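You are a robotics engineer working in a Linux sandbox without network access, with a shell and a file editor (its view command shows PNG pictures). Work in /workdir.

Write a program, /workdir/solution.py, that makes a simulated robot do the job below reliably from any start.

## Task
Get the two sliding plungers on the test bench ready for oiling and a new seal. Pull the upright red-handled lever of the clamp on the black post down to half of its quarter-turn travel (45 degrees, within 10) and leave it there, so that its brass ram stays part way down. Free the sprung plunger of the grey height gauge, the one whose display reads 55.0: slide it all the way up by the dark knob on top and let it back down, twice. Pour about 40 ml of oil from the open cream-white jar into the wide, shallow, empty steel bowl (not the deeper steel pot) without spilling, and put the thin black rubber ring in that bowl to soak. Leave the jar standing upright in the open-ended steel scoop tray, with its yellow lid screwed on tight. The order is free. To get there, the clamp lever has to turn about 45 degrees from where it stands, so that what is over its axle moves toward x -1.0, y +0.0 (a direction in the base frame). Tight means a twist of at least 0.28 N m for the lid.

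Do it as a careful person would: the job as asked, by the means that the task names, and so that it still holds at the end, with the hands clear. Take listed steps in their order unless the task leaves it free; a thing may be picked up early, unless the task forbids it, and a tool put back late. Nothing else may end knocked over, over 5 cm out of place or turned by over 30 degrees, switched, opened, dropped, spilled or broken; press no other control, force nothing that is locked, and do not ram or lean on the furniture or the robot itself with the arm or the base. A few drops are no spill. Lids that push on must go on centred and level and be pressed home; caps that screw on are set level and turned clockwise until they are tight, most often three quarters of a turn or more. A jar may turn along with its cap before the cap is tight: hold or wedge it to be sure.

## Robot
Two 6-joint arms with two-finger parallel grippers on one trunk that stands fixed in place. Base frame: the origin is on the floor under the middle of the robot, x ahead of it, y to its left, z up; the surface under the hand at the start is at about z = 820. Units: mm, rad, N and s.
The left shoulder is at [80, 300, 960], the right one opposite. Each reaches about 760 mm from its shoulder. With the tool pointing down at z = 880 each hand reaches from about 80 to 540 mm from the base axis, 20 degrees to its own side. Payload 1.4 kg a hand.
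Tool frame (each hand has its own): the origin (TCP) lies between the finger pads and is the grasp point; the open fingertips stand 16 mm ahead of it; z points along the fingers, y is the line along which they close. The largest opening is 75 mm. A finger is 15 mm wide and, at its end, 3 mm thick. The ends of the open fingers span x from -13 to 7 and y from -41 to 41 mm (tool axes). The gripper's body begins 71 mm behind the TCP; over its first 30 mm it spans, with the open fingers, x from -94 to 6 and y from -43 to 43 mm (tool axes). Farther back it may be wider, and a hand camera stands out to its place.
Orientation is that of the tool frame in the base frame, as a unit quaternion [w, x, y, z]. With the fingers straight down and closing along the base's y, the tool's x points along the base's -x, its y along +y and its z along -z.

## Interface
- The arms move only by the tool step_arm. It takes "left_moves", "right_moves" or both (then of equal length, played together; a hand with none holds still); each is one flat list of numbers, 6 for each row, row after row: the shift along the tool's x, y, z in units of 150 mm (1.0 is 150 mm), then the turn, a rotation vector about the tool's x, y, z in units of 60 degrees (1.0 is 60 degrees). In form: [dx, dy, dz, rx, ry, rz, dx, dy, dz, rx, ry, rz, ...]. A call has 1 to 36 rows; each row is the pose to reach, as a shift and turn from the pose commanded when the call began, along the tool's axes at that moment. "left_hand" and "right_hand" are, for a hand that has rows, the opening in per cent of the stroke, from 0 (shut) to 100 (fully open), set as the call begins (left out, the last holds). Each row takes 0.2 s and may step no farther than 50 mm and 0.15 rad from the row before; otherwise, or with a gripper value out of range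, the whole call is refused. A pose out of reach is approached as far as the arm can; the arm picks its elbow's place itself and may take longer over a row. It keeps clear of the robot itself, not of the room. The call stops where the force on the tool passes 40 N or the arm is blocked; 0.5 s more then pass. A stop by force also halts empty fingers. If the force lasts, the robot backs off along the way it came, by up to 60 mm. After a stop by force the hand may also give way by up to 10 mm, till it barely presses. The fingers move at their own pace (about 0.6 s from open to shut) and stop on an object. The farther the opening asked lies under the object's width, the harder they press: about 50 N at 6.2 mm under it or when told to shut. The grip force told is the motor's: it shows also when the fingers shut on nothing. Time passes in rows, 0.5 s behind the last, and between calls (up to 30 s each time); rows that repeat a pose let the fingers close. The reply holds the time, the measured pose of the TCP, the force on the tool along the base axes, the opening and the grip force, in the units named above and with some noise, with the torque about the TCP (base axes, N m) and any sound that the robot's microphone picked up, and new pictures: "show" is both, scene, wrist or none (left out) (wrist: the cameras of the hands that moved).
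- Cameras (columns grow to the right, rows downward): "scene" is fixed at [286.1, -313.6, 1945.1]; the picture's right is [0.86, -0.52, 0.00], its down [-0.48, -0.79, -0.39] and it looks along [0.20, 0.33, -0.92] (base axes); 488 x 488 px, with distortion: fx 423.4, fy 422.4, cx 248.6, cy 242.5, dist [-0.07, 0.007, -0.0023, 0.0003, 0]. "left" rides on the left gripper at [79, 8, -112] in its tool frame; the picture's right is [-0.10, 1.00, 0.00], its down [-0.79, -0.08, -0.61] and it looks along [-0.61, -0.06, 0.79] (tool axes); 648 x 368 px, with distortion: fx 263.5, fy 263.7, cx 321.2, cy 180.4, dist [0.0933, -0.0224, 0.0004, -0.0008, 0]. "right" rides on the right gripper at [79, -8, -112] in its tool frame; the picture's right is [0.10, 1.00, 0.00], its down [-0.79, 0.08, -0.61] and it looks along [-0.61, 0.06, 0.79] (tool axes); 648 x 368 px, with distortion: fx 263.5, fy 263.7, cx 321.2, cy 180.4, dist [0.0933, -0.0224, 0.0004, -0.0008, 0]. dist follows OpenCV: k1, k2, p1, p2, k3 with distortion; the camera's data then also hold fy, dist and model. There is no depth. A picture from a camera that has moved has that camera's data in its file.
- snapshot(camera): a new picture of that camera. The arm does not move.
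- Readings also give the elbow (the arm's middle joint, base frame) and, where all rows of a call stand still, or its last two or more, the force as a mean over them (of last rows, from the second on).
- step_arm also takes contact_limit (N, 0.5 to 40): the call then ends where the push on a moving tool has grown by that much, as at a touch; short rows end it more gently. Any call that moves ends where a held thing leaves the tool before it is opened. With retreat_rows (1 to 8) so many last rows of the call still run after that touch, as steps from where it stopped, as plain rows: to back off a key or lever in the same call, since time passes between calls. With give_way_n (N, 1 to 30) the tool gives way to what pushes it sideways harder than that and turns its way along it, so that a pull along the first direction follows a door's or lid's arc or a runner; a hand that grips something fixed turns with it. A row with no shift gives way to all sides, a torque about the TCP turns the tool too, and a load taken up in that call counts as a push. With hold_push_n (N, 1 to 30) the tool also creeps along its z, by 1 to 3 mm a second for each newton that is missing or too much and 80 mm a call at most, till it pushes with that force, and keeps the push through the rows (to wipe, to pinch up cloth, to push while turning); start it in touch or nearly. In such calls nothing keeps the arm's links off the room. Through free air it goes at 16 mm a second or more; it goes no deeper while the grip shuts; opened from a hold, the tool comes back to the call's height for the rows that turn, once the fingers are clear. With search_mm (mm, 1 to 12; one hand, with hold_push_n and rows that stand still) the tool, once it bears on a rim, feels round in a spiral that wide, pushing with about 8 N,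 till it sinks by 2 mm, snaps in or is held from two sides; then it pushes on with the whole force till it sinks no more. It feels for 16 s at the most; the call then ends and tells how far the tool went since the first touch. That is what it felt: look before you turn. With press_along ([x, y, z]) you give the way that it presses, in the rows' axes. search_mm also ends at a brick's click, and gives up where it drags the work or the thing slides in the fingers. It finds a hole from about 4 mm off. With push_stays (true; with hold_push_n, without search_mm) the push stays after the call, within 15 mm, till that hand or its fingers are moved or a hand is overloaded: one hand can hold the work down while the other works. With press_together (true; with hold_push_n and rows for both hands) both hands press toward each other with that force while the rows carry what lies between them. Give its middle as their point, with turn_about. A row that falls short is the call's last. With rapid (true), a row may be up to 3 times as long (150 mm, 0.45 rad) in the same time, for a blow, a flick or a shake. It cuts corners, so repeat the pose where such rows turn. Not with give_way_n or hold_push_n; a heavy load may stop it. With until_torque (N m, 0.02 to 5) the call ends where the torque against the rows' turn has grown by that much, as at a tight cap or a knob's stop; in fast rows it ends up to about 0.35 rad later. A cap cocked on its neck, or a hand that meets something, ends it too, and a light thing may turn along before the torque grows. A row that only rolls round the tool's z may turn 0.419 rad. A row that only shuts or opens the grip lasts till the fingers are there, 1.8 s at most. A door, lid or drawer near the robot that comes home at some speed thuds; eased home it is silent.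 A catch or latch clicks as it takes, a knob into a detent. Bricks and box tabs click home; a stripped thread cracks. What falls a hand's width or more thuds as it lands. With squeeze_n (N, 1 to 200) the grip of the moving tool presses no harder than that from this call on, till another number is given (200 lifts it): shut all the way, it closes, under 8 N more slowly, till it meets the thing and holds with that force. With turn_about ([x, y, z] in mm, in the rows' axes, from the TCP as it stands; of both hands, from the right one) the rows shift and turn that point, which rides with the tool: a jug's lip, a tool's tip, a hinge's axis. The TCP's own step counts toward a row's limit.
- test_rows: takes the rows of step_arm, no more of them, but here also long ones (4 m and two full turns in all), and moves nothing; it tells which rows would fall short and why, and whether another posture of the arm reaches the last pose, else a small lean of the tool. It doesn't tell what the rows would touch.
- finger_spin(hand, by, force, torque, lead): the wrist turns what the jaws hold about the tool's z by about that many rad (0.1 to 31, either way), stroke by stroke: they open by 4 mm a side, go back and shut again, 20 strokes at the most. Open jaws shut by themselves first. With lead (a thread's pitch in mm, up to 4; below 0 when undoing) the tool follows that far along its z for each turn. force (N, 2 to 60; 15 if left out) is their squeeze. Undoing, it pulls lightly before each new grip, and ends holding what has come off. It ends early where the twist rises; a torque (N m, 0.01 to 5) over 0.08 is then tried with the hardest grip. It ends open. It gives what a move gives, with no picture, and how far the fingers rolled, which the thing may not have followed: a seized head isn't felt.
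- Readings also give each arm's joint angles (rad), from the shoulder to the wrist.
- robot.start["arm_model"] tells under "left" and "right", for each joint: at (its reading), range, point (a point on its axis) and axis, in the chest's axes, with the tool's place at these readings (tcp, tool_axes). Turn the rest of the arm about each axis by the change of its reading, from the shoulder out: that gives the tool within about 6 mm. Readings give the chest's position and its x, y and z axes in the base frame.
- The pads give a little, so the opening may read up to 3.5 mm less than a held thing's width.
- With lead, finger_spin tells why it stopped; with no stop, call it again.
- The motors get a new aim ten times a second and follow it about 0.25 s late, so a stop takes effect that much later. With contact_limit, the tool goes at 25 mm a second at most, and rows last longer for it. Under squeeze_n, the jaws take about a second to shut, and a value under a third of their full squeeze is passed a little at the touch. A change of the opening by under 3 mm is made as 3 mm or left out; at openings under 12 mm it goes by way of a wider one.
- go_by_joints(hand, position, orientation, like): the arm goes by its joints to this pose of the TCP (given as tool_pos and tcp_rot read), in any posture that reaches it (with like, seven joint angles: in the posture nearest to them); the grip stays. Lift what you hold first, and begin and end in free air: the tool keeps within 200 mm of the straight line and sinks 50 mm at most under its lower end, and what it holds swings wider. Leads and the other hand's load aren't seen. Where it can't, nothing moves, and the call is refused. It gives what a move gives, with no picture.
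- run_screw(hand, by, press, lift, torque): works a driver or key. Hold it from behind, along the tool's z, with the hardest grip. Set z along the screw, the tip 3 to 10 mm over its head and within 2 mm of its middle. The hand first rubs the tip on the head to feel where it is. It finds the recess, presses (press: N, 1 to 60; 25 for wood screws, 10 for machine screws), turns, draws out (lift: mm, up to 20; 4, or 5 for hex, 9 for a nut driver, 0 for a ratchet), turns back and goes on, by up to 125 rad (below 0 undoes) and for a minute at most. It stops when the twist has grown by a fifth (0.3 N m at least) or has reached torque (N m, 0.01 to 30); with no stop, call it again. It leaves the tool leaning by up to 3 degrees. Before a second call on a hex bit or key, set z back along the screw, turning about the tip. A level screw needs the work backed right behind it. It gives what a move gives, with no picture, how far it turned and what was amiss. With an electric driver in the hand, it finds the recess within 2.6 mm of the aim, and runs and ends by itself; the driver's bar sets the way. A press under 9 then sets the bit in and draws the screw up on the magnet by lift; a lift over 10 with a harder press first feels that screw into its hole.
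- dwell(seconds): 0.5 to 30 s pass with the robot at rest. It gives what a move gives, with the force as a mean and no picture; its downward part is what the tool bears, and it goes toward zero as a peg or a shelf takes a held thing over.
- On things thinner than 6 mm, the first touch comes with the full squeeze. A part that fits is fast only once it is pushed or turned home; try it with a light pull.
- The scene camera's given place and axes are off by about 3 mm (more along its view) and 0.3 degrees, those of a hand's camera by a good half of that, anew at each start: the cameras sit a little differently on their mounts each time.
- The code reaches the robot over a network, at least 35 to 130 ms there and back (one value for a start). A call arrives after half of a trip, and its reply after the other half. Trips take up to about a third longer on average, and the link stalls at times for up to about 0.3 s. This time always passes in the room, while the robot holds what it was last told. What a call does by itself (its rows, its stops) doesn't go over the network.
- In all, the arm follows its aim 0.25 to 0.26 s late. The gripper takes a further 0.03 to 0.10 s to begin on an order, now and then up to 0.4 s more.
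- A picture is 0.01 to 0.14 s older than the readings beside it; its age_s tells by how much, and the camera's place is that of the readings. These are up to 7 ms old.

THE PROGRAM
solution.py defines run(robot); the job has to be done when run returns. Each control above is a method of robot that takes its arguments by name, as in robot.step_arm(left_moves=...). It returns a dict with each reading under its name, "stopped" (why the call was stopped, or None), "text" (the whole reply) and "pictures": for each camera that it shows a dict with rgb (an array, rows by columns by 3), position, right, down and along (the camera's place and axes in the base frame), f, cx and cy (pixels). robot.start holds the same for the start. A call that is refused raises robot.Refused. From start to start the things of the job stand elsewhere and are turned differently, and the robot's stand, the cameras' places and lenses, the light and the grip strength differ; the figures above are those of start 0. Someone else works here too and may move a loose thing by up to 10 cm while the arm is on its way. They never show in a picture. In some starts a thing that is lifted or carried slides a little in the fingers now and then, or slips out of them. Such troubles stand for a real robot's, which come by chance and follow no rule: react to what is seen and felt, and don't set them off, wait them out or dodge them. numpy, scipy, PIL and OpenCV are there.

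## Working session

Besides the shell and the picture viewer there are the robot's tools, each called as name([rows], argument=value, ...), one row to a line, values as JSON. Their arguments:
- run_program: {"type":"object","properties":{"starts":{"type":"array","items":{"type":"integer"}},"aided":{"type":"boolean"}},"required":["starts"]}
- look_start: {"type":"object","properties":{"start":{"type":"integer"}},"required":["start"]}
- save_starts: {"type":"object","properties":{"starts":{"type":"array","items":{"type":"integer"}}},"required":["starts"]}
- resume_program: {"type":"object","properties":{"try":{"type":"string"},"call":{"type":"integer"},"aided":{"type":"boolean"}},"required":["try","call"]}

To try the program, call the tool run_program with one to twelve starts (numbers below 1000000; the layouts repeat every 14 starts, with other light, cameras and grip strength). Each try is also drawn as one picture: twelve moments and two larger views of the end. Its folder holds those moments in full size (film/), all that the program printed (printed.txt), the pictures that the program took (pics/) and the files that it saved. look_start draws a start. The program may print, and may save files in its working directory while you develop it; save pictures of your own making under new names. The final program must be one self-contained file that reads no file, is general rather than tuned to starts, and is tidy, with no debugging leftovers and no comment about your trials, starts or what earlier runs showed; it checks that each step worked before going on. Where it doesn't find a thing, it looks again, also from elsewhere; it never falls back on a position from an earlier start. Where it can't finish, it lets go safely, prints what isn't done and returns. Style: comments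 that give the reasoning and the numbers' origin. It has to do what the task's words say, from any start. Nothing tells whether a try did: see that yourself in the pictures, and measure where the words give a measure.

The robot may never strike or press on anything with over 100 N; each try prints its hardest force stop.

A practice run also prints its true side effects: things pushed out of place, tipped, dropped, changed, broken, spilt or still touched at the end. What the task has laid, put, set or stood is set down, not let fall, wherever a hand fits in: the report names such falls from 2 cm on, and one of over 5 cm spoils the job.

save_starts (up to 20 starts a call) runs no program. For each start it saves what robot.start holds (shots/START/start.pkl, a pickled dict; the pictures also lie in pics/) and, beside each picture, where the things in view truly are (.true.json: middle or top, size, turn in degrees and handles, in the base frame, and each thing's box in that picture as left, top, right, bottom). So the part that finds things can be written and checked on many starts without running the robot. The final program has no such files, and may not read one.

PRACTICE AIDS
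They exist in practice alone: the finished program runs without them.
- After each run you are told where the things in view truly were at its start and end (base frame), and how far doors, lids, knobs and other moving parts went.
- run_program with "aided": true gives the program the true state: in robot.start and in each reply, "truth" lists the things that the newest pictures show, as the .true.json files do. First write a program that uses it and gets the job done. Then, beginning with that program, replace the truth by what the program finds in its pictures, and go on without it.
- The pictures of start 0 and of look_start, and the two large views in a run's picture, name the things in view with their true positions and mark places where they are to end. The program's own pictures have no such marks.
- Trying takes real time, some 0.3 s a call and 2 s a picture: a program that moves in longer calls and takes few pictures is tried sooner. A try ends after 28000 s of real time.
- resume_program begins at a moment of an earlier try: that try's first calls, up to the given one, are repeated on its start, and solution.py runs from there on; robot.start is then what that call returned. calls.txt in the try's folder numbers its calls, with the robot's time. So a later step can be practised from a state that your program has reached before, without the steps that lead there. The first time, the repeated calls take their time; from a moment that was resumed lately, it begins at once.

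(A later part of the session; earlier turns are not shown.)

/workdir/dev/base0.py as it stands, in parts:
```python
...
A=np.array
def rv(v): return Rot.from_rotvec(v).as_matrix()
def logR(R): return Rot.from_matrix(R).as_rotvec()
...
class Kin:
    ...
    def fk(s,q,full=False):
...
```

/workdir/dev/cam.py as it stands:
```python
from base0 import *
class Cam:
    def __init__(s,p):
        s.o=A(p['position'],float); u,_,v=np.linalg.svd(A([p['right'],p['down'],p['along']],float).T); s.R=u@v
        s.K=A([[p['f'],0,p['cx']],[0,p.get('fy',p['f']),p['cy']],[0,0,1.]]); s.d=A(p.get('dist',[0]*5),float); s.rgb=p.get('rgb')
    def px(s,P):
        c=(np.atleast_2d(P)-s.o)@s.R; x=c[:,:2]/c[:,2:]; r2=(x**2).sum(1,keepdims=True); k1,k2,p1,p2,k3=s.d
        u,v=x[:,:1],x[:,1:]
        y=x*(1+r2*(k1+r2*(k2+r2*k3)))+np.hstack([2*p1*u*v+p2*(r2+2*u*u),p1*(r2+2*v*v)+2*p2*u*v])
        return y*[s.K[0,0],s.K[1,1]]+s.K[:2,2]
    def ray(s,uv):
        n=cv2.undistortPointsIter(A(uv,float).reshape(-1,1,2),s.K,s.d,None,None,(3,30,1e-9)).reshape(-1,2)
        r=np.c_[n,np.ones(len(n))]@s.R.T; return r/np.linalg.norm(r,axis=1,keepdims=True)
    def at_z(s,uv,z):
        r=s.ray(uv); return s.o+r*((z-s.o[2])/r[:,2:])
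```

run_program(starts=[3,4], aided=true)

```text
start 3: the program ran to its end; ended at 252 s after 133 calls; force stops 0; side effects: none; picture: runs/004_start3/film.png
truly, at the start (base frame, mm): clamp lever middle [688.0, -208.0, 1068.0], turned to 0.0 degrees (shut 0.0, open 90.0); gauge lifting knob middle [670.0, 110.0, 1030.0], slid to -0.0 (shut 0.0, open 40.0); rubber o-ring middle [436.0, -69.0, 822.0], turned -89.0 degrees; weigh bowl top [493.0, -239.0, 824.0], turned -8.0 degrees; assembly oil jar middle [513.0, 56.0, 864.0], turned 69.0 degrees; weighing bowl middle [493.0, -239.0, 848.0], turned -8.0 degrees; steel scoop tray top [438.0, 261.0, 822.0], turned 26.0 degrees; steel scoop tray middle [414.0, 255.0, 855.0], turned 26.0 degrees; lid middle [390.0, 80.0, 827.0], turned -180.0 degrees; dust cap middle [628.0, 386.0, 889.0], turned -180.0 degrees; capped sample valve middle [628.0, 386.0, 862.0], turned -180.0 degrees; water pot middle [650.0, -330.0, 865.0], turned 180.0 degrees; tally button middle [650.0, 242.0, 880.0], slid to -0.0 (shut 0.0, open 4.0); dust cap middle [628.0, 434.0, 889.0], turned -180.0 degrees; tally zero button middle [650.0, 215.0, 880.0], slid to -0.0 (shut 0.0, open 4.0); capped sample valve middle [628.0, 434.0, 862.0], turned -180.0 degrees
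truly, at the end (base frame, mm): clamp lever middle [688.0, -208.0, 1068.0], turned to 0.0 degrees (shut 0.0, open 90.0); gauge lifting knob middle [670.0, 110.0, 1030.0], slid to -0.0 (shut 0.0, open 40.0); rubber o-ring middle [436.0, -69.0, 822.0], turned -89.0 degrees; weigh bowl top [493.0, -239.0, 824.0], turned -8.0 degrees; assembly oil jar middle [513.0, 56.0, 864.0], turned 69.0 degrees; weighing bowl middle [493.0, -239.0, 848.0], turned -8.0 degrees; steel scoop tray top [438.0, 261.0, 822.0], turned 26.0 degrees; steel scoop tray middle [414.0, 255.0, 855.0], turned 26.0 degrees; lid middle [390.0, 80.0, 827.0], turned -180.0 degrees; dust cap middle [628.0, 386.0, 889.0], turned -180.0 degrees; dust cap middle [628.0, 434.0, 889.0], turned -180.0 degrees; capped sample valve middle [628.0, 386.0, 862.0], turned -180.0 degrees; capped sample valve middle [628.0, 434.0, 862.0], turned -180.0 degrees; dust cap middle [628.0, 482.0, 889.0], turned -180.0 degrees; tally button middle [650.0, 242.0, 880.0], slid to -0.0 (shut 0.0, open 4.0); water pot middle [650.0, -330.0, 865.0], turned 180.0 degrees
truly, parts that move: clamp lever turns from 0 (shut) to 90 (open) degrees: 0 at the start, 0 to 0 on the way, 0 at the end; gauge lifting knob slides from 0 (shut) to 40 (open) mm: -0 at the start, -0 to -0 on the way, -0 at the end; tally button slides from 0 (shut) to 4 (open) mm: -0 at the start, -0 to -0 on the way, -0 at the end; tally zero button slides from 0 (shut) to 4 (open) mm: -0 at the start, -0 to -0 on the way, -0 at the end; clamp ram slides from 0 (shut) to 33 (open) mm: 0 at the start, 0 to 0 on the way, 0 at the end; sprung seal head slides from 0 (shut) to 5 (open) mm: -0 at the start, -0 to -0 on the way, -0 at the end
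 3.5] [ 0.2 -0.7  0. ] [-5.4  1.6 -2.8] [ 0.02 -0.08 -0.04]
14 [0.3 2.9 1.4] [-0.   0.5  0.9] [-4.   3.4 -1.1] [0.06 0.04 0.06]
15 [ 4.2 -3.5 -6.4] [-0.4  0.2 -1. ] [ 4.6 -0.9  1.5] [-0.02  0.04 -0.04]
16 [1.4 2.  4.4] [ 0.  -0.5  0.8] [-0.9  0.8  0.9] [-0.01  0.03  0.05]
17 [-0.2 -4.1 -1. ] [-0.2 -0.  -0.2] [-4.8  1.3 -2.5] [-0.07  0.    0.06]
18 [ 3.1  3.5 -5.7] [0.9 0.6 0.4] [ 4.2 -1.2  0.3] [0.09 0.02 0.02]
19 [-1.8 -3.3 -2.6] [-0.7  0.3 -0.4] [ 1.6 -1.  -1.5] [-0.01  0.   -0.06]
20 [-2.5  3.8  6.6] [-0.2 -0.2  0.7] [-3.4  2.8 -1.1] [-0.05  0.05  0.  ]
21 [ 6.5 -1.4 -3.4] [ 0.2 -0.7  0.5] [ 2.4 -1.7  1.1] [-0.01 -0.03  0.04]
22 [-2.5 -0.3  0.8] [ 0.5  0.2 -0.7] [-4.5  0.9 -2.5] [ 0.03 -0.05  0.03]
23 [ 4.  -0.6 -0.6] [ 0.  -0.2 -0.7] [ 2.9 -0.8  0.5] [ 0.   -0.02 -0.04]
0 [-3.6 -0.4  2.3] [ 0.5 -0.3 -0.3] [-3.7 -3.2 -0.8] [ 0.08 -0.03 -0.03]
1 [ 0.   2.8 -4.9] [-0.7  1.1  0.4] [2.8 2.6 1.3] [-0.04  0.07 -0.07]
2 [3.6 1.1 1.5] [ 0.5 -0.9  0.9] [ 1.8  1.5 -0.1] [ 0.04 -0.02  0.04]
3 [ 1.3 -4.   1.5] [ 0.4 -0.3 -0.7] [-3.2 -4.8 -2.6] [ 0.02 -0.02  0.04]
4 [-2.2  5.   0.1] [-0.  0.  0.] [-0.3  0.2  0.5] [ 0.02  0.01 -0.03]
5 [ 2.7 -3.5 -0.4] [-1.   0.9  0.4] [3.6 0.4 0. ] [-0.08  0.07  0.04]
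6 [-1.  -3.8 -1.3] [-0.6  0.6 -0. ] [-2.5 -3.4 -1.5] [-0.01 -0.02  0.04]
7 [0.8 5.3 0. ] [ 0.6  0.  -0.3] [2.7 2.4 0.7] [-0.03  0.08 -0.04]
8 [ 1.2 -3.   0.9] [ 0.1 -0.6  0.3] [-1.8 -3.2 -1.5] [0.02 0.   0.07]
9 [-1.4  1.8 -2.2] [-0.4  0.8 -0.1] [2.1 2.  0.5] [ 0.01  0.02 -0.05]
10 [ 2.  -3.3  3.9] [ 0.7 -0.7 -0.5] [-3.  -3.3 -1.5] [ 0.05  0.01 -0.07]
11 [ 0.3  4.3 -0.2] [-0.7  0.5  1.4] [2.9 1.9 0.5] [-0.02  0.06  0.03]
12 [ 0.7 -1.1  1.7] [-0.  -0.4 -0.8] [-1.9 -2.6 -2.4] [ 0.   -0.02 -0.05]
13 [0.2 0.2 0.4] [0.4 0.  0.5] [-0.7 -3.  -1.1] [-0.02 -0.03  0.04]
14 [-2.1  4.3  1.6] [-0.  -0.1  0.6] [-4.1 -1.8 -0.8] [ 0.03 -0.04  0.06]
15 [ 0.7 -1.4 -0.5] [-0.7  0.  -0.2] [-4.1 -1.5 -1.7] [ 0.   -0.04  0.02]
16 [-0.6  0.3 -3.5] [ 0.1  0.8 -0.1] [4.5 1.7 0.7] [-0.03  0.05  0.03]
17 [ 4.1 -0.3  1.7] [ 0.4 -0.8 -0.4] [ 3.1  0.1 -0.6] [ 0.01 -0.03 -0.06]
18 [1.8 0.2 1. ] [0.5 0.1 0.1] [-2.7 -2.5 -2.2] [ 0.08 -0.02  0.03]
19 [-0.7  1.4  1.7] [-0.3 -0.1  0.2] [-5.3 -2.5 -2.5] [ 0.06 -0.03  0.08]
20 [ 2.8 -1.8  0.1] [-0.   0.  -1.2] [-5.8 -4.  -2.6] [ 0.01 -0.05 -0.03]
21 [-1.4  0.9 -6.7] [-0.4  1.   0.4] [3.8 3.6 1.3] [-0.01  0.07 -0.02]
22 [1.5 0.2 3.2] [ 0.2 -1.2  0.6] [1.3 1.3 0. ] [-0.02 -0.06  0.04]
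23 [-0.3 -3.1  2.6] [ 0.6  0.1 -0.7] [-5.  -4.2 -2.6] [ 0.01 -0.03 -0.02]

start 4: the program ran to its end; ended at 246 s after 133 calls; force stops 0; side effects: none; picture: runs/004_start4/film.png
truly, at the start (base frame, mm): clamp lever middle [688.0, -208.0, 1068.0], turned to 0.0 degrees (shut 0.0, open 90.0); gauge lifting knob middle [670.0, 110.0, 1030.0], slid to -0.0 (shut 0.0, open 40.0); rubber o-ring middle [381.0, -86.0, 822.0], turned -162.0 degrees; weigh bowl top [502.0, -93.0, 824.0], turned 143.0 degrees; assembly oil jar middle [502.0, 113.0, 864.0], turned 91.0 degrees; weighing bowl middle [502.0, -93.0, 848.0], turned 143.0 degrees; steel scoop tray top [381.0, 271.0, 822.0], turned -90.0 degrees; steel scoop tray middle [386.0, 295.0, 855.0], turned -90.0 degrees; lid middle [390.0, 80.0, 827.0], turned -180.0 degrees; capped sample valve middle [628.0, 386.0, 862.0], turned -180.0 degrees; water pot middle [650.0, -330.0, 865.0], turned 180.0 degrees; tally button middle [650.0, 242.0, 880.0], slid to -0.0 (shut 0.0, open 4.0); capped sample valve middle [628.0, 434.0, 862.0], turned -180.0 degrees; tally zero button middle [650.0, 215.0, 880.0], slid to -0.0 (shut 0.0, open 4.0); sponge middle [630.0, -445.0, 836.0]; sample valve middle [672.0, 338.0, 862.0], turned -180.0 degrees
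truly, at the end (base frame, mm): clamp lever middle [688.0, -208.0, 1068.0], turned to 0.0 degrees (shut 0.0, open 90.0); gauge lifting knob middle [670.0, 110.0, 1030.0], slid to -0.0 (shut 0.0, open 40.0); rubber o-ring middle [381.0, -86.0, 822.0], turned -162.0 degrees; weigh bowl top [502.0, -93.0, 824.0], turned 143.0 degrees; assembly oil jar middle [502.0, 113.0, 864.0], turned 91.0 degrees; weighing bowl middle [502.0, -93.0, 848.0], turned 143.0 degrees; steel scoop tray top [381.0, 271.0, 822.0], turned -90.0 degrees; steel scoop tray middle [386.0, 295.0, 855.0], turned -90.0 degrees; lid middle [390.0, 80.0, 827.0], turned -180.0 degrees; dust cap middle [628.0, 386.0, 889.0], turned -180.0 degrees; capped sample valve middle [628.0, 386.0, 862.0], turned -180.0 degrees; water pot middle [650.0, -330.0, 865.0], turned 180.0 degrees; capped sample valve middle [628.0, 434.0, 862.0], turned -180.0 degrees; tally button middle [650.0, 242.0, 880.0], slid to -0.0 (shut 0.0, open 4.0); sponge middle [630.0, -445.0, 836.0]; tally zero button middle [650.0, 215.0, 880.0], slid to -0.0 (shut 0.0, open 4.0)
truly, parts that move: clamp lever turns from 0 (shut) to 90 (open) degrees: 0 at the start, 0 to 0 on the way, 0 at the end; gauge lifting knob slides from 0 (shut) to 40 (open) mm: -0 at the start, -0 to -0 on the way, -0 at the end; tally button slides from 0 (shut) to 4 (open) mm: -0 at the start, -0 to -0 on the way, -0 at the end; tally zero button slides from 0 (shut) to 4 (open) mm: -0 at the start, -0 to -0 on the way, -0 at the end; clamp ram slides from 0 (shut) to 33 (open) mm: 0 at the start, 0 to 0 on the way, 0 at the end; sprung seal head slides from 0 (shut) to 5 (open) mm: -0 at the start, -0 to -0 on the way, -0 at the end
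06 -0.03 -0.02]
13 [-4.4  5.9  2.4] [ 0.3 -0.1  0.2] [-4.8  0.2 -2.7] [ 0.03 -0.02 -0.05]
14 [4.2 2.2 2.8] [-0.1  0.   1. ] [0.1 0.9 2.2] [0.04 0.01 0.05]
15 [ 5.2 -4.3 -5.2] [-0.3  0.3 -1.1] [3.5 0.1 0.6] [-0.06 -0.01 -0.02]
16 [-0.9  2.9  4.4] [-0.2 -0.1  0.9] [ 0.9 -0.1  0.3] [0.04 0.04 0.04]
17 [-2.  -5.6 -2.3] [ 0.1 -0.2 -0.6] [-2.3  0.3 -1.8] [-0.02  0.02 -0.07]
18 [ 0.4  2.5 -5.9] [0.9 0.7 0.4] [ 3.6 -0.8  1. ] [ 0.06 -0.01  0.01]
19 [-1.6 -4.8 -2. ] [-0.7  0.2 -0.6] [ 0.9 -0.3 -1.3] [-0.02 -0.04 -0.02]
20 [-2.   5.4  4.4] [0.2 0.  0.8] [-3.   3.  -1.1] [0.   0.09 0.  ]
21 [ 6.7 -2.3 -1.5] [ 0.2 -0.5  0.2] [ 3.1 -2.4  1.8] [-0.06 -0.02  0.  ]
22 [-1.7 -0.6 -2.2] [ 0.1  0.2 -0.5] [ 1.7 -2.2  0.9] [0.07 0.05 0.05]
23 [1.4 0.5 0.8] [ 0.  -0.4 -0.5] [ 1.9 -0.5  0.2] [ 0.06 -0.02 -0.04]
0 [-0.4 -0.1  2.8] [ 0.6 -0.2 -0.3] [-4.4 -3.2 -1.5] [ 0.09  0.   -0.03]
1 [-0.7  1.2 -5.8] [-0.9  0.6  0.3] [2.5 2.1 1.7] [-0.05  0.07 -0.01]
2 [4.4 0.7 1.6] [ 0.7 -0.6  0.3] [3.  1.  0.4] [ 0.05 -0.06  0.06]
3 [-0.9 -2.5  0.6] [ 0.3 -0.1 -0.4] [-3.2 -4.5 -2.1] [ 0.06 -0.02  0.02]
4 [-0.4  4.9  2.2] [-0.1  0.   0.4] [-6.1 -2.3 -2.7] [ 0.04 -0.01  0.01]
5 [ 0.1 -2.5 -1.1] [-0.6  0.8  0.1] [4.5 0.6 3.6] [-0.04  0.07  0.02]
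6 [ 0.7 -3.8  1.3] [-0.2  0.2 -0. ] [-2.3 -3.2 -2. ] [-0.06  0.03  0.  ]
7 [0.8 6.  0.1] [ 0.1  0.5 -0. ] [1.9 3.2 1.5] [ 0.02  0.07 -0.02]
8 [ 0.9 -4.   0.1] [ 0.2 -0.7  0. ] [-2.8 -3.4 -1.1] [0.06 0.01 0.  ]
9 [-1.9  4.  -2.2] [-0.2  0.6 -0.3] [1.9 3.3 1.1] [-0.03  0.03  0.02]
10 [ 0.6 -3.5  4.2] [ 0.7 -0.6 -0.5] [-2.8 -4.3 -2.8] [ 0.03 -0.01 -0.04]
11 [ 1.8  3.3 -1.8] [-0.7  0.4  1. ] [1.4 1.9 2.2] [0.   0.07 0.02]
12 [ 1.4 -1.1 -0.2] [-0.3 -0.2 -0.6] [-2.7 -2.3 -1.8] [ 0.02 -0.02 -0.03]
13 [-0.8  0.2  1.1] [0.2 0.1 0.5] [-0.9 -1.6 -0.4] [ 0.01 -0.02  0.05]
14 [-1.5  3.3  0.5] [-0.  -0.2  0.8] [-5.1 -1.5 -1.6] [ 0.05 -0.06  0.  ]
15 [ 1.2 -0.5  0.8] [-0.4  0.  -0.3] [-3.8 -0.9 -1.3] [-0.04 -0.04  0.04]
16 [-0.3  1.7 -3.2] [0.1 0.8 0.1] [3.6 1.7 1. ] [0.02 0.07 0.07]
17 [ 1.9 -0.4  1.2] [-0.2 -0.3 -0.4] [2.5 1.9 0.5] [ 0.    0.01 -0.01]
18 [0.9 1.1 0.2] [0.  0.3 0.1] [-1.6 -1.9 -1.8] [0.03 0.02 0.05]
19 [-2.5  2.   3.3] [ 0.2 -0.4  0.7] [-5.6 -1.5 -2.3] [0.05 0.   0.03]
20 [ 5.1 -3.6 -0.8] [-0.3 -0.1 -1.6] [-3.4 -3.3 -0.9] [-0.04 -0.04 -0.03]
21 [-1.3  2.1 -7.9] [-0.4  1.4  0.4] [2.2 2.5 0.3] [0.01 0.08 0.01]
22 [1.2 1.7 3.1] [-0.  -1.1  0.5] [ 0.4  0.9 -0.2] [ 0.   -0.08 -0.02]
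23 [ 0.4 -5.4  3. ] [ 0.3 -0.2 -0.8] [-3.  -3.2 -2.2] [ 0.01 -0.01 -0.04]
```

```bash
cd /workdir/dev; cat > sfm.py <<'E'
from cam import *
import sys
from scipy.optimize import least_squares
from scipy.sparse import lil_matrix
np.set_printoptions(precision=1,suppress=True,linewidth=170)
X0,X1,Y0,Y1=240,700,-450,450
gx,gy=np.meshgrid(np.arange(X0,X1,1.0),np.arange(Y0,Y1,1.0),indexing='ij')
G=np.c_[gx.ravel(),gy.ravel(),np.full(gx.size,820.)]
def ortho(c,mask=None):
    cc=(G-c.o)@c.R; uv=c.px(G).astype(np.float32); bad=(cc[:,2]<30)|(np.hypot(cc[:,0],cc[:,1])>1.5*cc[:,2])
    if mask is not None: bad|=np.linalg.norm(cc,axis=1)>480
    uv[bad]=-10
    uv=uv.reshape(*gx.shape,2)
    im=cv2.remap(c.rgb,uv,None,cv2.INTER_CUBIC)
    m=cv2.remap(np.full(c.rgb.shape[:2],255,np.uint8) if mask is None else mask,uv,None,cv2.INTER_NEAREST)
    return im,m
if __name__=='__main__':
    log=pickle.load(open(sys.argv[1]+'/log.pkl','rb'))
    ims=[ortho(Cam(log[i]['pic']))[0][::-1,::-1,::-1] for i in (0,1,2,3,35,36)]
    cv2.imwrite('../v/a.png',np.vstack([np.hstack(ims[k:k+2]) for k in (0,2,4)]))
E
python3 sfm.py ../runs/004_start3
```

```text
(no output)
```

View /workdir/v/a.png

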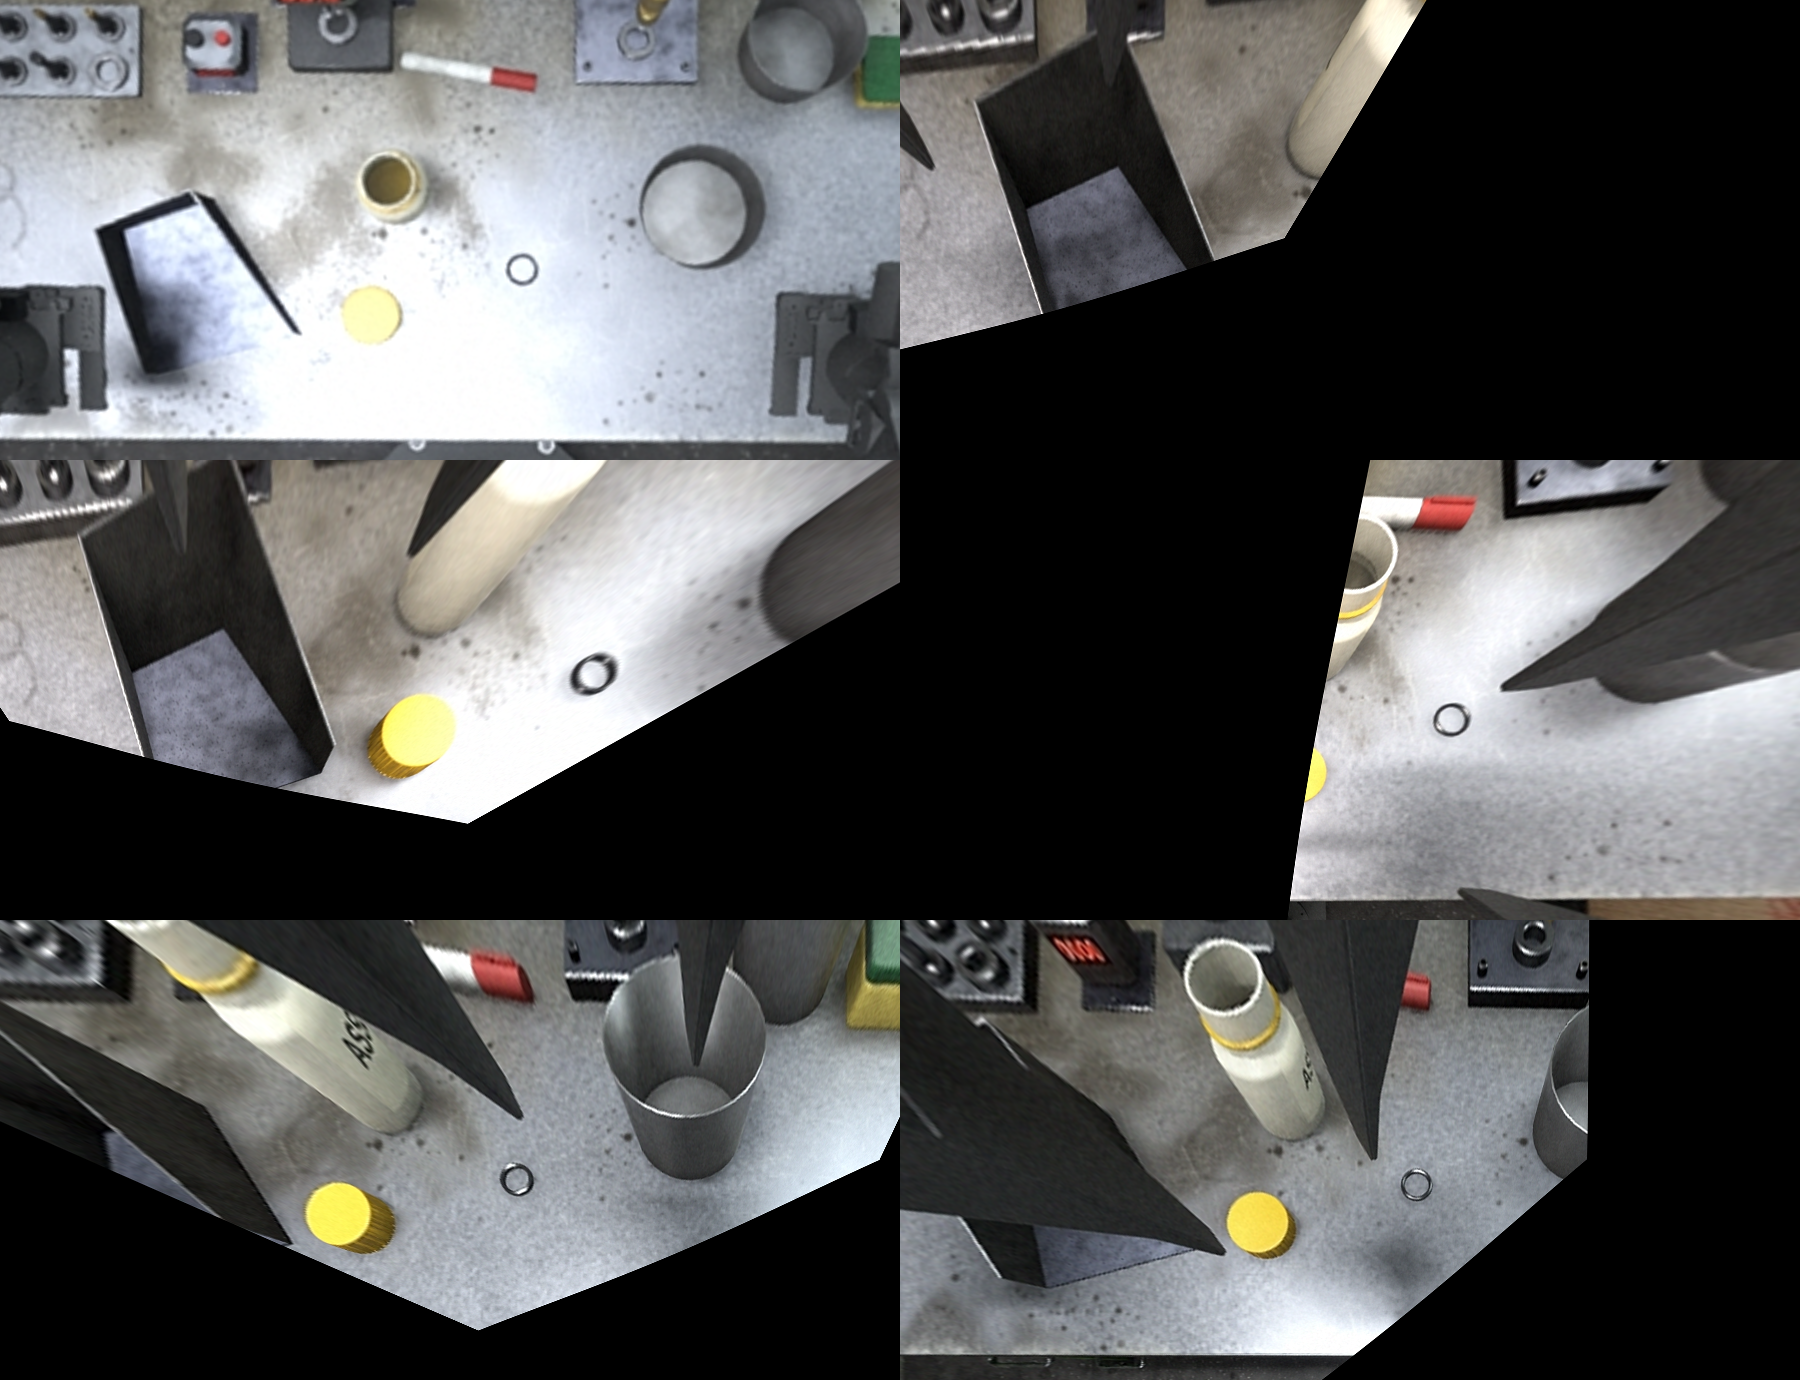

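```bash
cd /workdir/dev; cat > sfm2.py <<'E'
from sfm import *
run=sys.argv[1]
log=pickle.load(open(run+'/log.pkl','rb'))
cams=[Cam(e['pic']) for e in log]
masks={}
for side in ('left','right'):
    st=np.stack([c.rgb.mean(2) for c,e in zip(cams,log) if e['cam']==side])
    m=(np.percentile(st,85,axis=0)>105).astype(np.uint8)*255
    m[260:]=0
    masks[side]=cv2.erode(m,np.ones((7,7),np.uint8))
sift=cv2.SIFT_create(1500,contrastThreshold=0.02)
def hp(im,m):
    g=np.log(im.astype(np.float32).mean(2)+10); w=(m>0).astype(np.float32)
    b=lambda x,s:cv2.GaussianBlur(x*w,(0,0),s)/(cv2.GaussianBlur(w,(0,0),s)+1e-4)
    h=b(g,0.8)-b(g,5); return np.clip(128+h*1200,0,255).astype(np.uint8)*(m>0)
F=[]
for c,e in zip(cams,log):
    im,m=ortho(c,masks.get(e['cam']))
    if e['cam']!='scene': m[im.max(2)<75]=0
    m[:15]=0; m[370:]=0
    h=hp(im,m); kp,de=sift.detectAndCompute(h,cv2.erode(m,np.ones((9,9),np.uint8)))
    xy=A([k.pt for k in kp]).reshape(-1,2); P=np.c_[xy[:,1]+X0,xy[:,0]+Y0,np.full(len(xy),820.)]
    F.append((P,de,c.px(P) if len(P) else None))
bf=cv2.BFMatcher(); M=[]
for i in range(len(F)):
    for j in range(i):
        if len(F[i][0])<20 or len(F[j][0])<20: continue
        msk=(np.abs(F[i][0][:,None,:2]-F[j][0][None,:,:2]).max(2)<80).astype(np.uint8)
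        if msk.sum()<500: continue
        mm=[m[0] for m in bf.knnMatch(F[i][1],F[j][1],2,msk) if len(m)==2 and m[0].distance<0.75*m[1].distance]
        if len(mm)<15: continue
        a=A([m.queryIdx for m in mm]); b=A([m.trainIdx for m in mm])
        H,inl=cv2.findHomography(F[i][0][a,:2],F[j][0][b,:2],cv2.RANSAC,1.2)
        if H is None or inl.sum()<15 or abs(np.linalg.det(H[:2,:2]/H[2,2])-1)>1.5: continue
        k=np.flatnonzero(inl.ravel()); k=np.random.permutation(k)[:40]
        M.append((i,j,F[i][2][a[k]],F[j][2][b[k]]))
deg=np.zeros(len(F),int)
for i,j,_,_ in M: deg[i]+=1; deg[j]+=1
print(len(M),deg)
R=[(i,j,cams[i].ray(a)@cams[i].R,cams[j].ray(b)@cams[j].R) for i,j,a,b in M]
I=np.concatenate([[m[0]]*len(m[2]) for m in R]); Jx=np.concatenate([[m[1]]*len(m[2]) for m in R]); ra=np.vstack([m[2] for m in R]); rb=np.vstack([m[3] for m in R])
O0=A([c.o for c in cams]); R0=A([c.R for c in cams]); n=len(cams)
sg=np.tile([10,10,10,.07,.07,.07],(n,1)); sg[0]=[.3,.3,.3,.0005,.0005,.0005]
def poses(x):
    x=x.reshape(n,6)*sg; return O0+x[:,:3],rv(x[:,3:])@R0
def f(x):
    O,Rm=poses(x)
    def hit(I,r):
        d=np.einsum('nij,nj->ni',Rm[I],r); return (O[I]+d*((820-O[I,2])/d[:,2])[:,None])[:,:2]
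    sc=(O[I,2]+O[Jx,2]-1640)/(O0[I,2]+O0[Jx,2]-1640)
    return np.r_[((hit(I,ra)-hit(Jx,rb))/sc[:,None]/.5).ravel(),x]
S=lil_matrix((2*len(I)+6*n,6*n),dtype=int)
for k in range(6):
    for d in (0,1): S[2*np.arange(len(I))+d,6*I+k]=1; S[2*np.arange(len(I))+d,6*Jx+k]=1
S[2*len(I)+np.arange(6*n),np.arange(6*n)]=1
from scipy.optimize._numdiff import approx_derivative,group_columns
S=S.tocsr(); gr=group_columns(S); x=np.zeros(6*n)
for it in range(25):
    r=f(x); Jm=approx_derivative(f,x,sparsity=(S,gr)); w=np.ones(len(r)); e=np.hypot(*r[:2*len(I)].reshape(-1,2).T)
    w[:2*len(I)]=np.repeat(1/(1+(e/max(2,60*.7**it))**2),2)
    H=(Jm.T@Jm.multiply(w[:,None])).toarray(); x=x-np.linalg.solve(H,Jm.T@(w*r))
print('median resid mm',np.median(e)*.5)
O,Rm=poses(x); sd=np.sqrt(np.diag(np.linalg.inv(H))).reshape(n,6)*sg
pickle.dump((O,Rm,deg,sd),open(run+'/sfm.pkl','wb'))
E
time python3 sfm2.py ../runs/004_start3 & time python3 sfm2.py ../runs/004_start4; wait
cat > t4.py <<'E'
from cam import *
import sys
np.set_printoptions(precision=1,suppress=True,linewidth=170)
run=sys.argv[1]
log=pickle.load(open(run+'/log.pkl','rb')); O,Rm,deg,sd=pickle.load(open(run+'/sfm.pkl','rb'))
for i,e in enumerate(log):
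    if e['cam']=='scene' or deg[i]<3: continue
    c=Cam(e['pic']); p,R,q,o=e['arms'][e['cam']]
    dR=Rm[i]@c.R.T; tcp=O[i]+dR@(p-c.o)
    print(i,e['cam'][0],e['tag'],'dTCP',tcp-p,'rot(tool)',np.degrees(R.T@logR(dR)),'q',q)
E
python3 t4.py ../runs/004_start3
```

```text
1486 [31 23 29 54 51 49 60 57 57 52 34 43 50 41 49 46 42 50 31 41 32 53 59 58 57 42 47 38 56 56 30 32 28 42 55 46 58 44 42 41 43 60 51 57 55 44 50 48 50 53 54 50 53 18 39 41
 40 57 38 50 42 53 41 46 33]
median resid mm 0.39974032613019583
1587 [59 25 43 52 53 58 60 58 58 59 49 50 56 39 47 49 45 52 41 48 33 59 60 60 60 50 49 36 59 58 33 34 32 46 50 54 62 53 44 43 43 60 51 61 48 52 50 49 49 50 50 55 54 22 41 40
 39 51 39 51 52 54 46 48 43]
median resid mm 0.31270188937584303
1 l  dTCP [-5.7  2.  -2.6] rot(tool) [-2.8  1.9  3. ] q [ 0.1 -0.   2.   0.7  1.7  0.4]
2 l  dTCP [-4.8  5.3 -5.8] rot(tool) [-2.2  2.8  2.5] q [ 0.2 -0.2  2.2  0.6  1.5  0.1]
3 l  dTCP [ 1.   8.6 -2.4] rot(tool) [0.5 4.2 2.7] q [ 0.8  0.2  1.6  1.   1.5 -0.7]
4 l  dTCP [-3.3  0.8 -4.6] rot(tool) [1.1 3.5 2.7] q [ 0.3  0.2  1.7  0.7  1.5 -0.8]
5 l  dTCP [-0.5  7.2 -1.7] rot(tool) [-1.4  4.   3. ] q [ 0.8  0.7  0.8  1.3  1.6 -0.3]
6 l  dTCP [-0.   7.5 -0.7] rot(tool) [0.2 4.1 2.8] q [ 0.7  0.   1.8  1.1  1.5 -0.7]
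7 l back dTCP [ 0.4  7.5 -0.5] rot(tool) [0.3 4.1 2.8] q [ 0.7  0.   1.8  1.1  1.5 -0.7]
8 l back dTCP [ 1.   8.4 -0.4] rot(tool) [0.4 4.  2.5] q [ 0.7 -0.   1.8  1.1  1.5 -0.7]
9 l  dTCP [-0.9  6.5 -1.9] rot(tool) [-1.3  3.8  2.9] q [ 0.7  0.5  1.1  1.2  1.6 -0.3]
10 l  dTCP [-3.8  5.2 -2.2] rot(tool) [-1.4  2.9  3.4] q [ 0.4 -0.3  2.1  0.8  1.8 -0.1]
11 l  dTCP [-3.6  7.  -4.4] rot(tool) [-2.9  1.7  3.3] q [ 0.5 -0.2  2.   0.8  1.8  0.3]
12 l  dTCP [-0.9  4.3 -0.3] rot(tool) [0.8 4.1 2.5] q [ 0.5  0.6  0.9  1.3  1.5 -0.9]
13 l  dTCP [-3.8 -0.9  0.4] rot(tool) [-2.8  2.6  2.8] q [0.1 0.5 1.1 1.3 1.5 0.2]
14 l  dTCP [-1.6  7.5 -6.7] rot(tool) [-1.6  4.   2.2] q [ 0.6  0.5  1.3  0.9  1.4 -0.2]
15 l back dTCP [-3.1  5.3 -7. ] rot(tool) [-1.5  4.   2.4] q [ 0.6  0.5  1.3  0.9  1.4 -0.2]
16 l back dTCP [-1.6  6.9 -6.3] rot(tool) [-1.4  4.   2.1] q [ 0.6  0.5  1.3  0.9  1.4 -0.2]
17 l  dTCP [-3.1  6.5 -0.7] rot(tool) [-3.2  2.2  3.1] q [0.5 0.  1.8 1.1 1.6 0.3]
18 l  dTCP [-4.5  0.8 -2. ] rot(tool) [-3.2  2.4  2.8] q [0.3 0.4 1.2 1.2 1.5 0.3]
19 l  dTCP [-1.8  6.  -5. ] rot(tool) [0.1 4.2 2.2] q [ 0.6  0.6  1.2  0.9  1.4 -0.6]
20 l  dTCP [-4.9  1.6 -2.5] rot(tool) [-2.1  2.9  2.7] q [0.1 0.1 1.7 1.  1.5 0.1]
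21 l  dTCP [ 0.4 10.3 -5.3] rot(tool) [-1.7  3.8  2.6] q [ 0.8  0.2  1.7  0.8  1.5 -0.2]
22 l  dTCP [-2.9 -0.5  1.2] rot(tool) [-1.   3.5  3.2] q [ 0.3  0.5  1.1  1.2  1.6 -0.3]
23 l back dTCP [-2.7 -0.5  0.5] rot(tool) [-1.   3.6  3.2] q [ 0.3  0.5  1.1  1.2  1.6 -0.3]
24 l back dTCP [-2.5  1.9  0.9] rot(tool) [-0.9  3.6  2.9] q [ 0.2  0.5  1.1  1.2  1.6 -0.4]
25 l  dTCP [-3.4  5.5 -7.7] rot(tool) [-3.4  1.8  2.6] q [0.4 0.2 1.8 0.6 1.5 0.4]
26 l  dTCP [-5.5  1.5 -2.8] rot(tool) [-3.5  1.2  3. ] q [0.2 0.1 1.8 0.9 1.6 0.6]
27 l  dTCP [-3.3  5.  -4.6] rot(tool) [-1.8  3.   3.3] q [ 0.5  0.4  1.5  0.7  1.8 -0.1]
28 l  dTCP [ 0.2  9.2 -1.9] rot(tool) [-1.2  3.7  3.3] q [ 0.8  0.1  1.8  0.8  1.7 -0.3]
29 l  dTCP [-2.6  2.8 -1.4] rot(tool) [0.5 3.7 2.9] q [ 0.4  0.1  1.7  0.9  1.5 -0.7]
30 l  dTCP [-4.4  1.6  0.2] rot(tool) [-2.1  3.   2.8] q [-0.  -0.   1.8  1.1  1.5  0. ]
31 l back dTCP [-4.2  2.4  0.7] rot(tool) [-2.2  2.9  2.8] q [-0.  -0.   1.8  1.1  1.5  0.1]
32 l back dTCP [-4.5  3.1  0.8] rot(tool) [-2.1  2.9  2.5] q [-0.  -0.1  1.8  1.1  1.5  0. ]
33 r  dTCP [-6.1 -1.5  1.5] rot(tool) [ 1.  -0.2  0. ] q [ 0.6  0.5  1.4  1.3  1.6 -0.3]
34 r  dTCP [-8.  -1.2  0.5] rot(tool) [ 0.8  0.4 -0.5] q [ 0.5  0.2  1.8  0.5  1.4 -0.5]
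35 r  dTCP [-8.4 -0.   1.8] rot(tool) [ 0.7 -0.4 -0.4] q [ 0.3 -0.1  2.   0.7  1.6 -0. ]
36 r  dTCP [-6.4 -0.8  0.4] rot(tool) [ 1.1 -0.4 -0.1] q [0.8 0.5 1.2 1.3 1.6 0.2]
37 r  dTCP [-7.8  0.6  2.2] rot(tool) [ 0.8 -0.2 -0.3] q [ 0.3  0.6  1.   1.4  1.6 -0.2]
38 r  dTCP [-8.8 -0.4  1.6] rot(tool) [ 0.8 -0.4 -0.4] q [ 0.  -0.2  2.   1.   1.5 -0.1]
39 r back dTCP [-8.7 -0.4  1.6] rot(tool) [ 0.8 -0.5 -0.3] q [ 0.  -0.2  2.   1.   1.5 -0.1]
40 r back dTCP [-9.1 -1.6  1.8] rot(tool) [ 0.8 -0.6 -0.1] q [ 0.  -0.2  2.   1.   1.5 -0.1]
41 r  dTCP [-6.6 -1.3 -0.1] rot(tool) [ 1.  -0.7 -0.4] q [0.8 0.  1.8 0.7 1.5 0.5]
42 r  dTCP [-8.2 -1.2  1.2] rot(tool) [ 0.8  0.3 -0.5] q [ 0.6 -0.1  2.1  0.7  1.5 -0.6]
43 r  dTCP [-6.2 -1.2  0.1] rot(tool) [ 1.  -0.8 -0.3] q [0.8 0.2 1.7 0.8 1.5 0.5]
44 r  dTCP [-8.1 -0.8  0.7] rot(tool) [ 0.9  0.2 -0.5] q [ 0.8  0.   2.   0.7  1.6 -0.3]
45 r  dTCP [-6.2 -0.9  1.2] rot(tool) [ 0.9  0.9 -0.2] q [ 0.9  0.5  1.1  1.2  1.6 -0.7]
46 r  dTCP [-8.6 -0.5  1. ] rot(tool) [ 0.7  0.  -0.5] q [ 0.5 -0.2  2.2  0.5  1.7 -0.4]
47 r back dTCP [-8.5 -0.7  1.3] rot(tool) [ 0.7  0.  -0.4] q [ 0.5 -0.2  2.2  0.4  1.7 -0.4]
48 r back dTCP [-8.1 -2.5  1.1] rot(tool) [ 0.8  0.1 -0.3] q [ 0.4 -0.2  2.2  0.4  1.7 -0.4]
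49 r  dTCP [-6.8 -3.   1.7] rot(tool) [ 0.8  0.7 -0.2] q [ 0.7 -0.   1.9  0.8  1.5 -0.9]
50 r  dTCP [-6.5 -2.6  1.7] rot(tool) [ 0.9  0.7 -0.2] q [ 0.7  0.   1.9  0.8  1.5 -0.8]
51 r  dTCP [-8.1 -0.1  2.1] rot(tool) [ 0.8 -0.1 -0.4] q [ 0.4  0.4  1.4  0.9  1.7 -0.2]
52 r  dTCP [-7.6  0.1  1.5] rot(tool) [ 0.8 -0.7 -0.4] q [0.3 0.5 1.4 1.2 1.5 0.3]
53 r  dTCP [-8.6  0.9  1.4] rot(tool) [ 0.3 -0.9 -0.5] q [ 0.3 -0.   2.1  0.5  1.8  0.9]
54 r  dTCP [-8.8 -1.1  1.4] rot(tool) [ 0.7  0.1 -0.4] q [ 0.1 -0.1  2.1  0.5  1.5 -0.6]
55 r back dTCP [-9.2 -0.8  1.4] rot(tool) [ 0.7  0.1 -0.3] q [ 0.1 -0.1  2.1  0.5  1.5 -0.6]
56 r back dTCP [-8.9 -2.8  1.6] rot(tool) [ 0.8  0.1 -0.2] q [ 0.1 -0.1  2.1  0.5  1.5 -0.6]
57 r  dTCP [-7.5 -1.7  1.3] rot(tool) [ 0.9 -0.5 -0.2] q [0.5 0.  1.8 0.9 1.6 0.1]
58 r  dTCP [-8.5  0.9  1.6] rot(tool) [ 0.7 -0.6 -0.5] q [0.5 0.5 1.1 1.1 1.7 0.4]
59 r  dTCP [-5.8 -1.9  1.2] rot(tool) [ 1.2  0.  -0.1] q [ 0.6  0.7  1.   1.3  1.5 -0.2]
60 r  dTCP [-6.7 -1.3 -0.2] rot(tool) [ 0.9  0.4 -0.5] q [ 0.9  0.3  1.5  0.7  1.8 -0.2]
61 r  dTCP [-8.7  0.4  1.5] rot(tool) [ 0.6 -0.8 -0.5] q [ 0.4 -0.1  1.9  0.8  1.6  0.5]
62 r  dTCP [-6.6 -1.7  0.4] rot(tool) [ 1.3  0.  -0.3] q [ 0.6  0.5  1.2  0.9  1.4 -0. ]
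63 r back dTCP [-7.6  0.  -0.2] rot(tool) [ 1.2  0.2 -0.5] q [ 0.7  0.5  1.1  0.9  1.4 -0.1]
64 r back dTCP [-6.1 -2.1 -0. ] rot(tool) [ 1.2  0.  -0.4] q [ 0.6  0.5  1.2  0.9  1.4 -0.1]/workdir/dev/sfm.py:10: RuntimeWarning: overflow encountered in cast
  cc=(G-c.o)@c.R; uv=c.px(G).astype(np.float32); bad=(cc[:,2]<30)|(np.hypot(cc[:,0],cc[:,1])>1.5*cc[:,2])

real	3m44.907s
user	3m43.190s
sys	0m1.017s

real	3m56.726s
user	7m37.213s
sys	0m2.022s
```

```bash
cd /workdir/dev; cat > t5.py <<'E'
from cam import *
import sys
from scipy.optimize import least_squares
np.set_printoptions(precision=2,suppress=True,linewidth=170)
def grav(K,q):
    p,R,P,X=K.fk(q,True)
    pts=[(1,(P[1]+P[2])/2,1.47),(2,(P[2]+P[3])/2,.98),(3,(P[3]+P[4])/2,.47),(4,P[5],.4),(5,p+R@[-44,0,-90],.7)]
    t=np.zeros(6)
    for j,c,m in pts:
        for i in range(j+1): t[i]+=X[i]@np.cross((c-P[i])/1000,[0,0,-9.81*m])
    return t
for run,s in (('../runs/004_start3',3),('../runs/004_start4',4)):
  d=pickle.load(open(f'../shots/{s}/start.pkl','rb'))
  log=pickle.load(open(run+'/log.pkl','rb')); O,Rm,deg,sd=pickle.load(open(run+'/sfm.pkl','rb'))
  for side in('left','right'):
    K=Kin(d['arm_model'][side],A(d['chest position']))
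    D=[]; e0=[]
    for i,e in enumerate(log):
        if e['cam']!=side: continue
        c=Cam(e['pic']); p,R,q,o=e['arms'][side]; pf,Rf,P,X=K.fk(q,True); e0.append(np.r_[pf-p,np.degrees(logR(Rf@R.T))])
        D.append((c.o,c.R,R,P,X,grav(K,q),O[i],Rm[i],p))
    print(s,side,'fk err',np.abs(e0).max(0))
    for use in (0,1):
        def f(x):
            r=[]
            for o,Rc,R,P,X,g,Ot,Rt,p in D:
                dq=np.radians(x[:6]+use*x[6:12]*g); o=o+R@x[12:15]; Rc=rv(R@np.radians(x[15:18]))@Rc
                for j in range(5,-1,-1):
                    Rj=rv(X[j]*dq[j]); o=P[j]+Rj@(o-P[j]); Rc=Rj@Rc
                W=rv([0,0,np.radians(x[20])]); o=W@(o-[400,0,0])+[400+x[18],x[19],0]; Rc=W@Rc
                r.append(np.r_[o-Ot,np.degrees(logR(Rc@Rt.T))*4])
            return np.r_[np.ravel(r),x[:6]/4,x[6:12]/1,x[12:15]/2,x[15:18]/.2,x[18:20]/6,x[20]/.3]
        z=least_squares(f,np.zeros(21)); r=z.fun[:6*len(D)].reshape(-1,6)/[1,1,1,4,4,4]
        print('  off',z.x[:6],'flex',z.x[6:12],'mount',z.x[12:18],'w',z.x[18:],'rms',r.std(0))
E
python3 t5.py
```

```text
3 left fk err [0.79 0.52 0.66 0.13 0.18 0.17]
  off [ 1.24  0.26  0.51  2.32  2.83 -1.52] flex [ 0. -0.  0. -0.  0.  0.] mount [ 0.29  0.5  -3.35  0.16  0.03 -0.01] w [ 7.76 -1.74 -0.08] rms [0.58 0.86 0.76 0.25 0.07 0.15]
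  off [ 1.22 -0.14 -1.66  2.61  2.8  -1.54] flex [ 0.    0.03  0.38 -0.18  0.81 -0.  ] mount [ 0.02  0.43 -2.47  0.13  0.03 -0.  ] w [ 7.96 -1.85 -0.08] rms [0.54 0.88 0.72 0.23 0.07 0.15]
3 right fk err [0.52 0.45 0.47 0.12 0.18 0.15]
  off [ 0.18 -0.08  0.14 -0.21  1.04 -0.26] flex [ 0.  0.  0. -0.  0. -0.] mount [ 1.16  0.27 -1.5  -0.07 -0.12 -0.01] w [-7.18  1.06 -0.11] rms [0.48 0.63 0.37 0.22 0.1  0.19]
  off [ 0.22 -0.73 -1.02 -0.04  1.06 -0.22] flex [-0.    0.05  0.2   0.13  1.17 -0.  ] mount [ 1.05  0.26 -0.13 -0.08 -0.13 -0.01] w [-6.63  1.08 -0.1 ] rms [0.42 0.63 0.36 0.18 0.05 0.18]
4 left fk err [0.63 0.57 0.9  0.09 0.21 0.15]
  off [ 0.12  0.11  0.05 -2.69  0.89  1.95] flex [-0. -0. -0. -0.  0.  0.] mount [ 0.52 -1.49 -3.33 -0.    0.19  0.03] w [-9.73  1.48  0.1 ] rms [0.45 0.6  0.74 0.17 0.11 0.15]
  off [ 0.11 -0.66 -1.75 -2.46  0.84  1.94] flex [ 0.    0.06  0.32  0.04  0.84 -0.  ] mount [ 0.18 -1.58 -1.77 -0.04  0.19  0.03] w [-9.19  1.3   0.1 ] rms [0.37 0.59 0.71 0.13 0.06 0.14]
4 right fk err [0.61 0.57 0.77 0.1  0.14 0.13]
  off [ 0.4  -0.04  0.66  2.42  1.15  4.21] flex [ 0. -0. -0.  0. -0. -0.] mount [-1.38 -1.81  1.09 -0.31 -0.14  0.05] w [14.82 -1.23  0.22] rms [0.45 0.7  0.4  0.22 0.11 0.17]
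  off [ 0.43 -0.57 -0.47  2.53  1.16  4.24] flex [0.   0.04 0.19 0.2  1.08 0.  ] mount [-1.44 -1.81  2.4  -0.31 -0.15  0.05] w [15.27 -1.19  0.22] rms [0.41 0.69 0.36 0.2  0.07 0.16]
```

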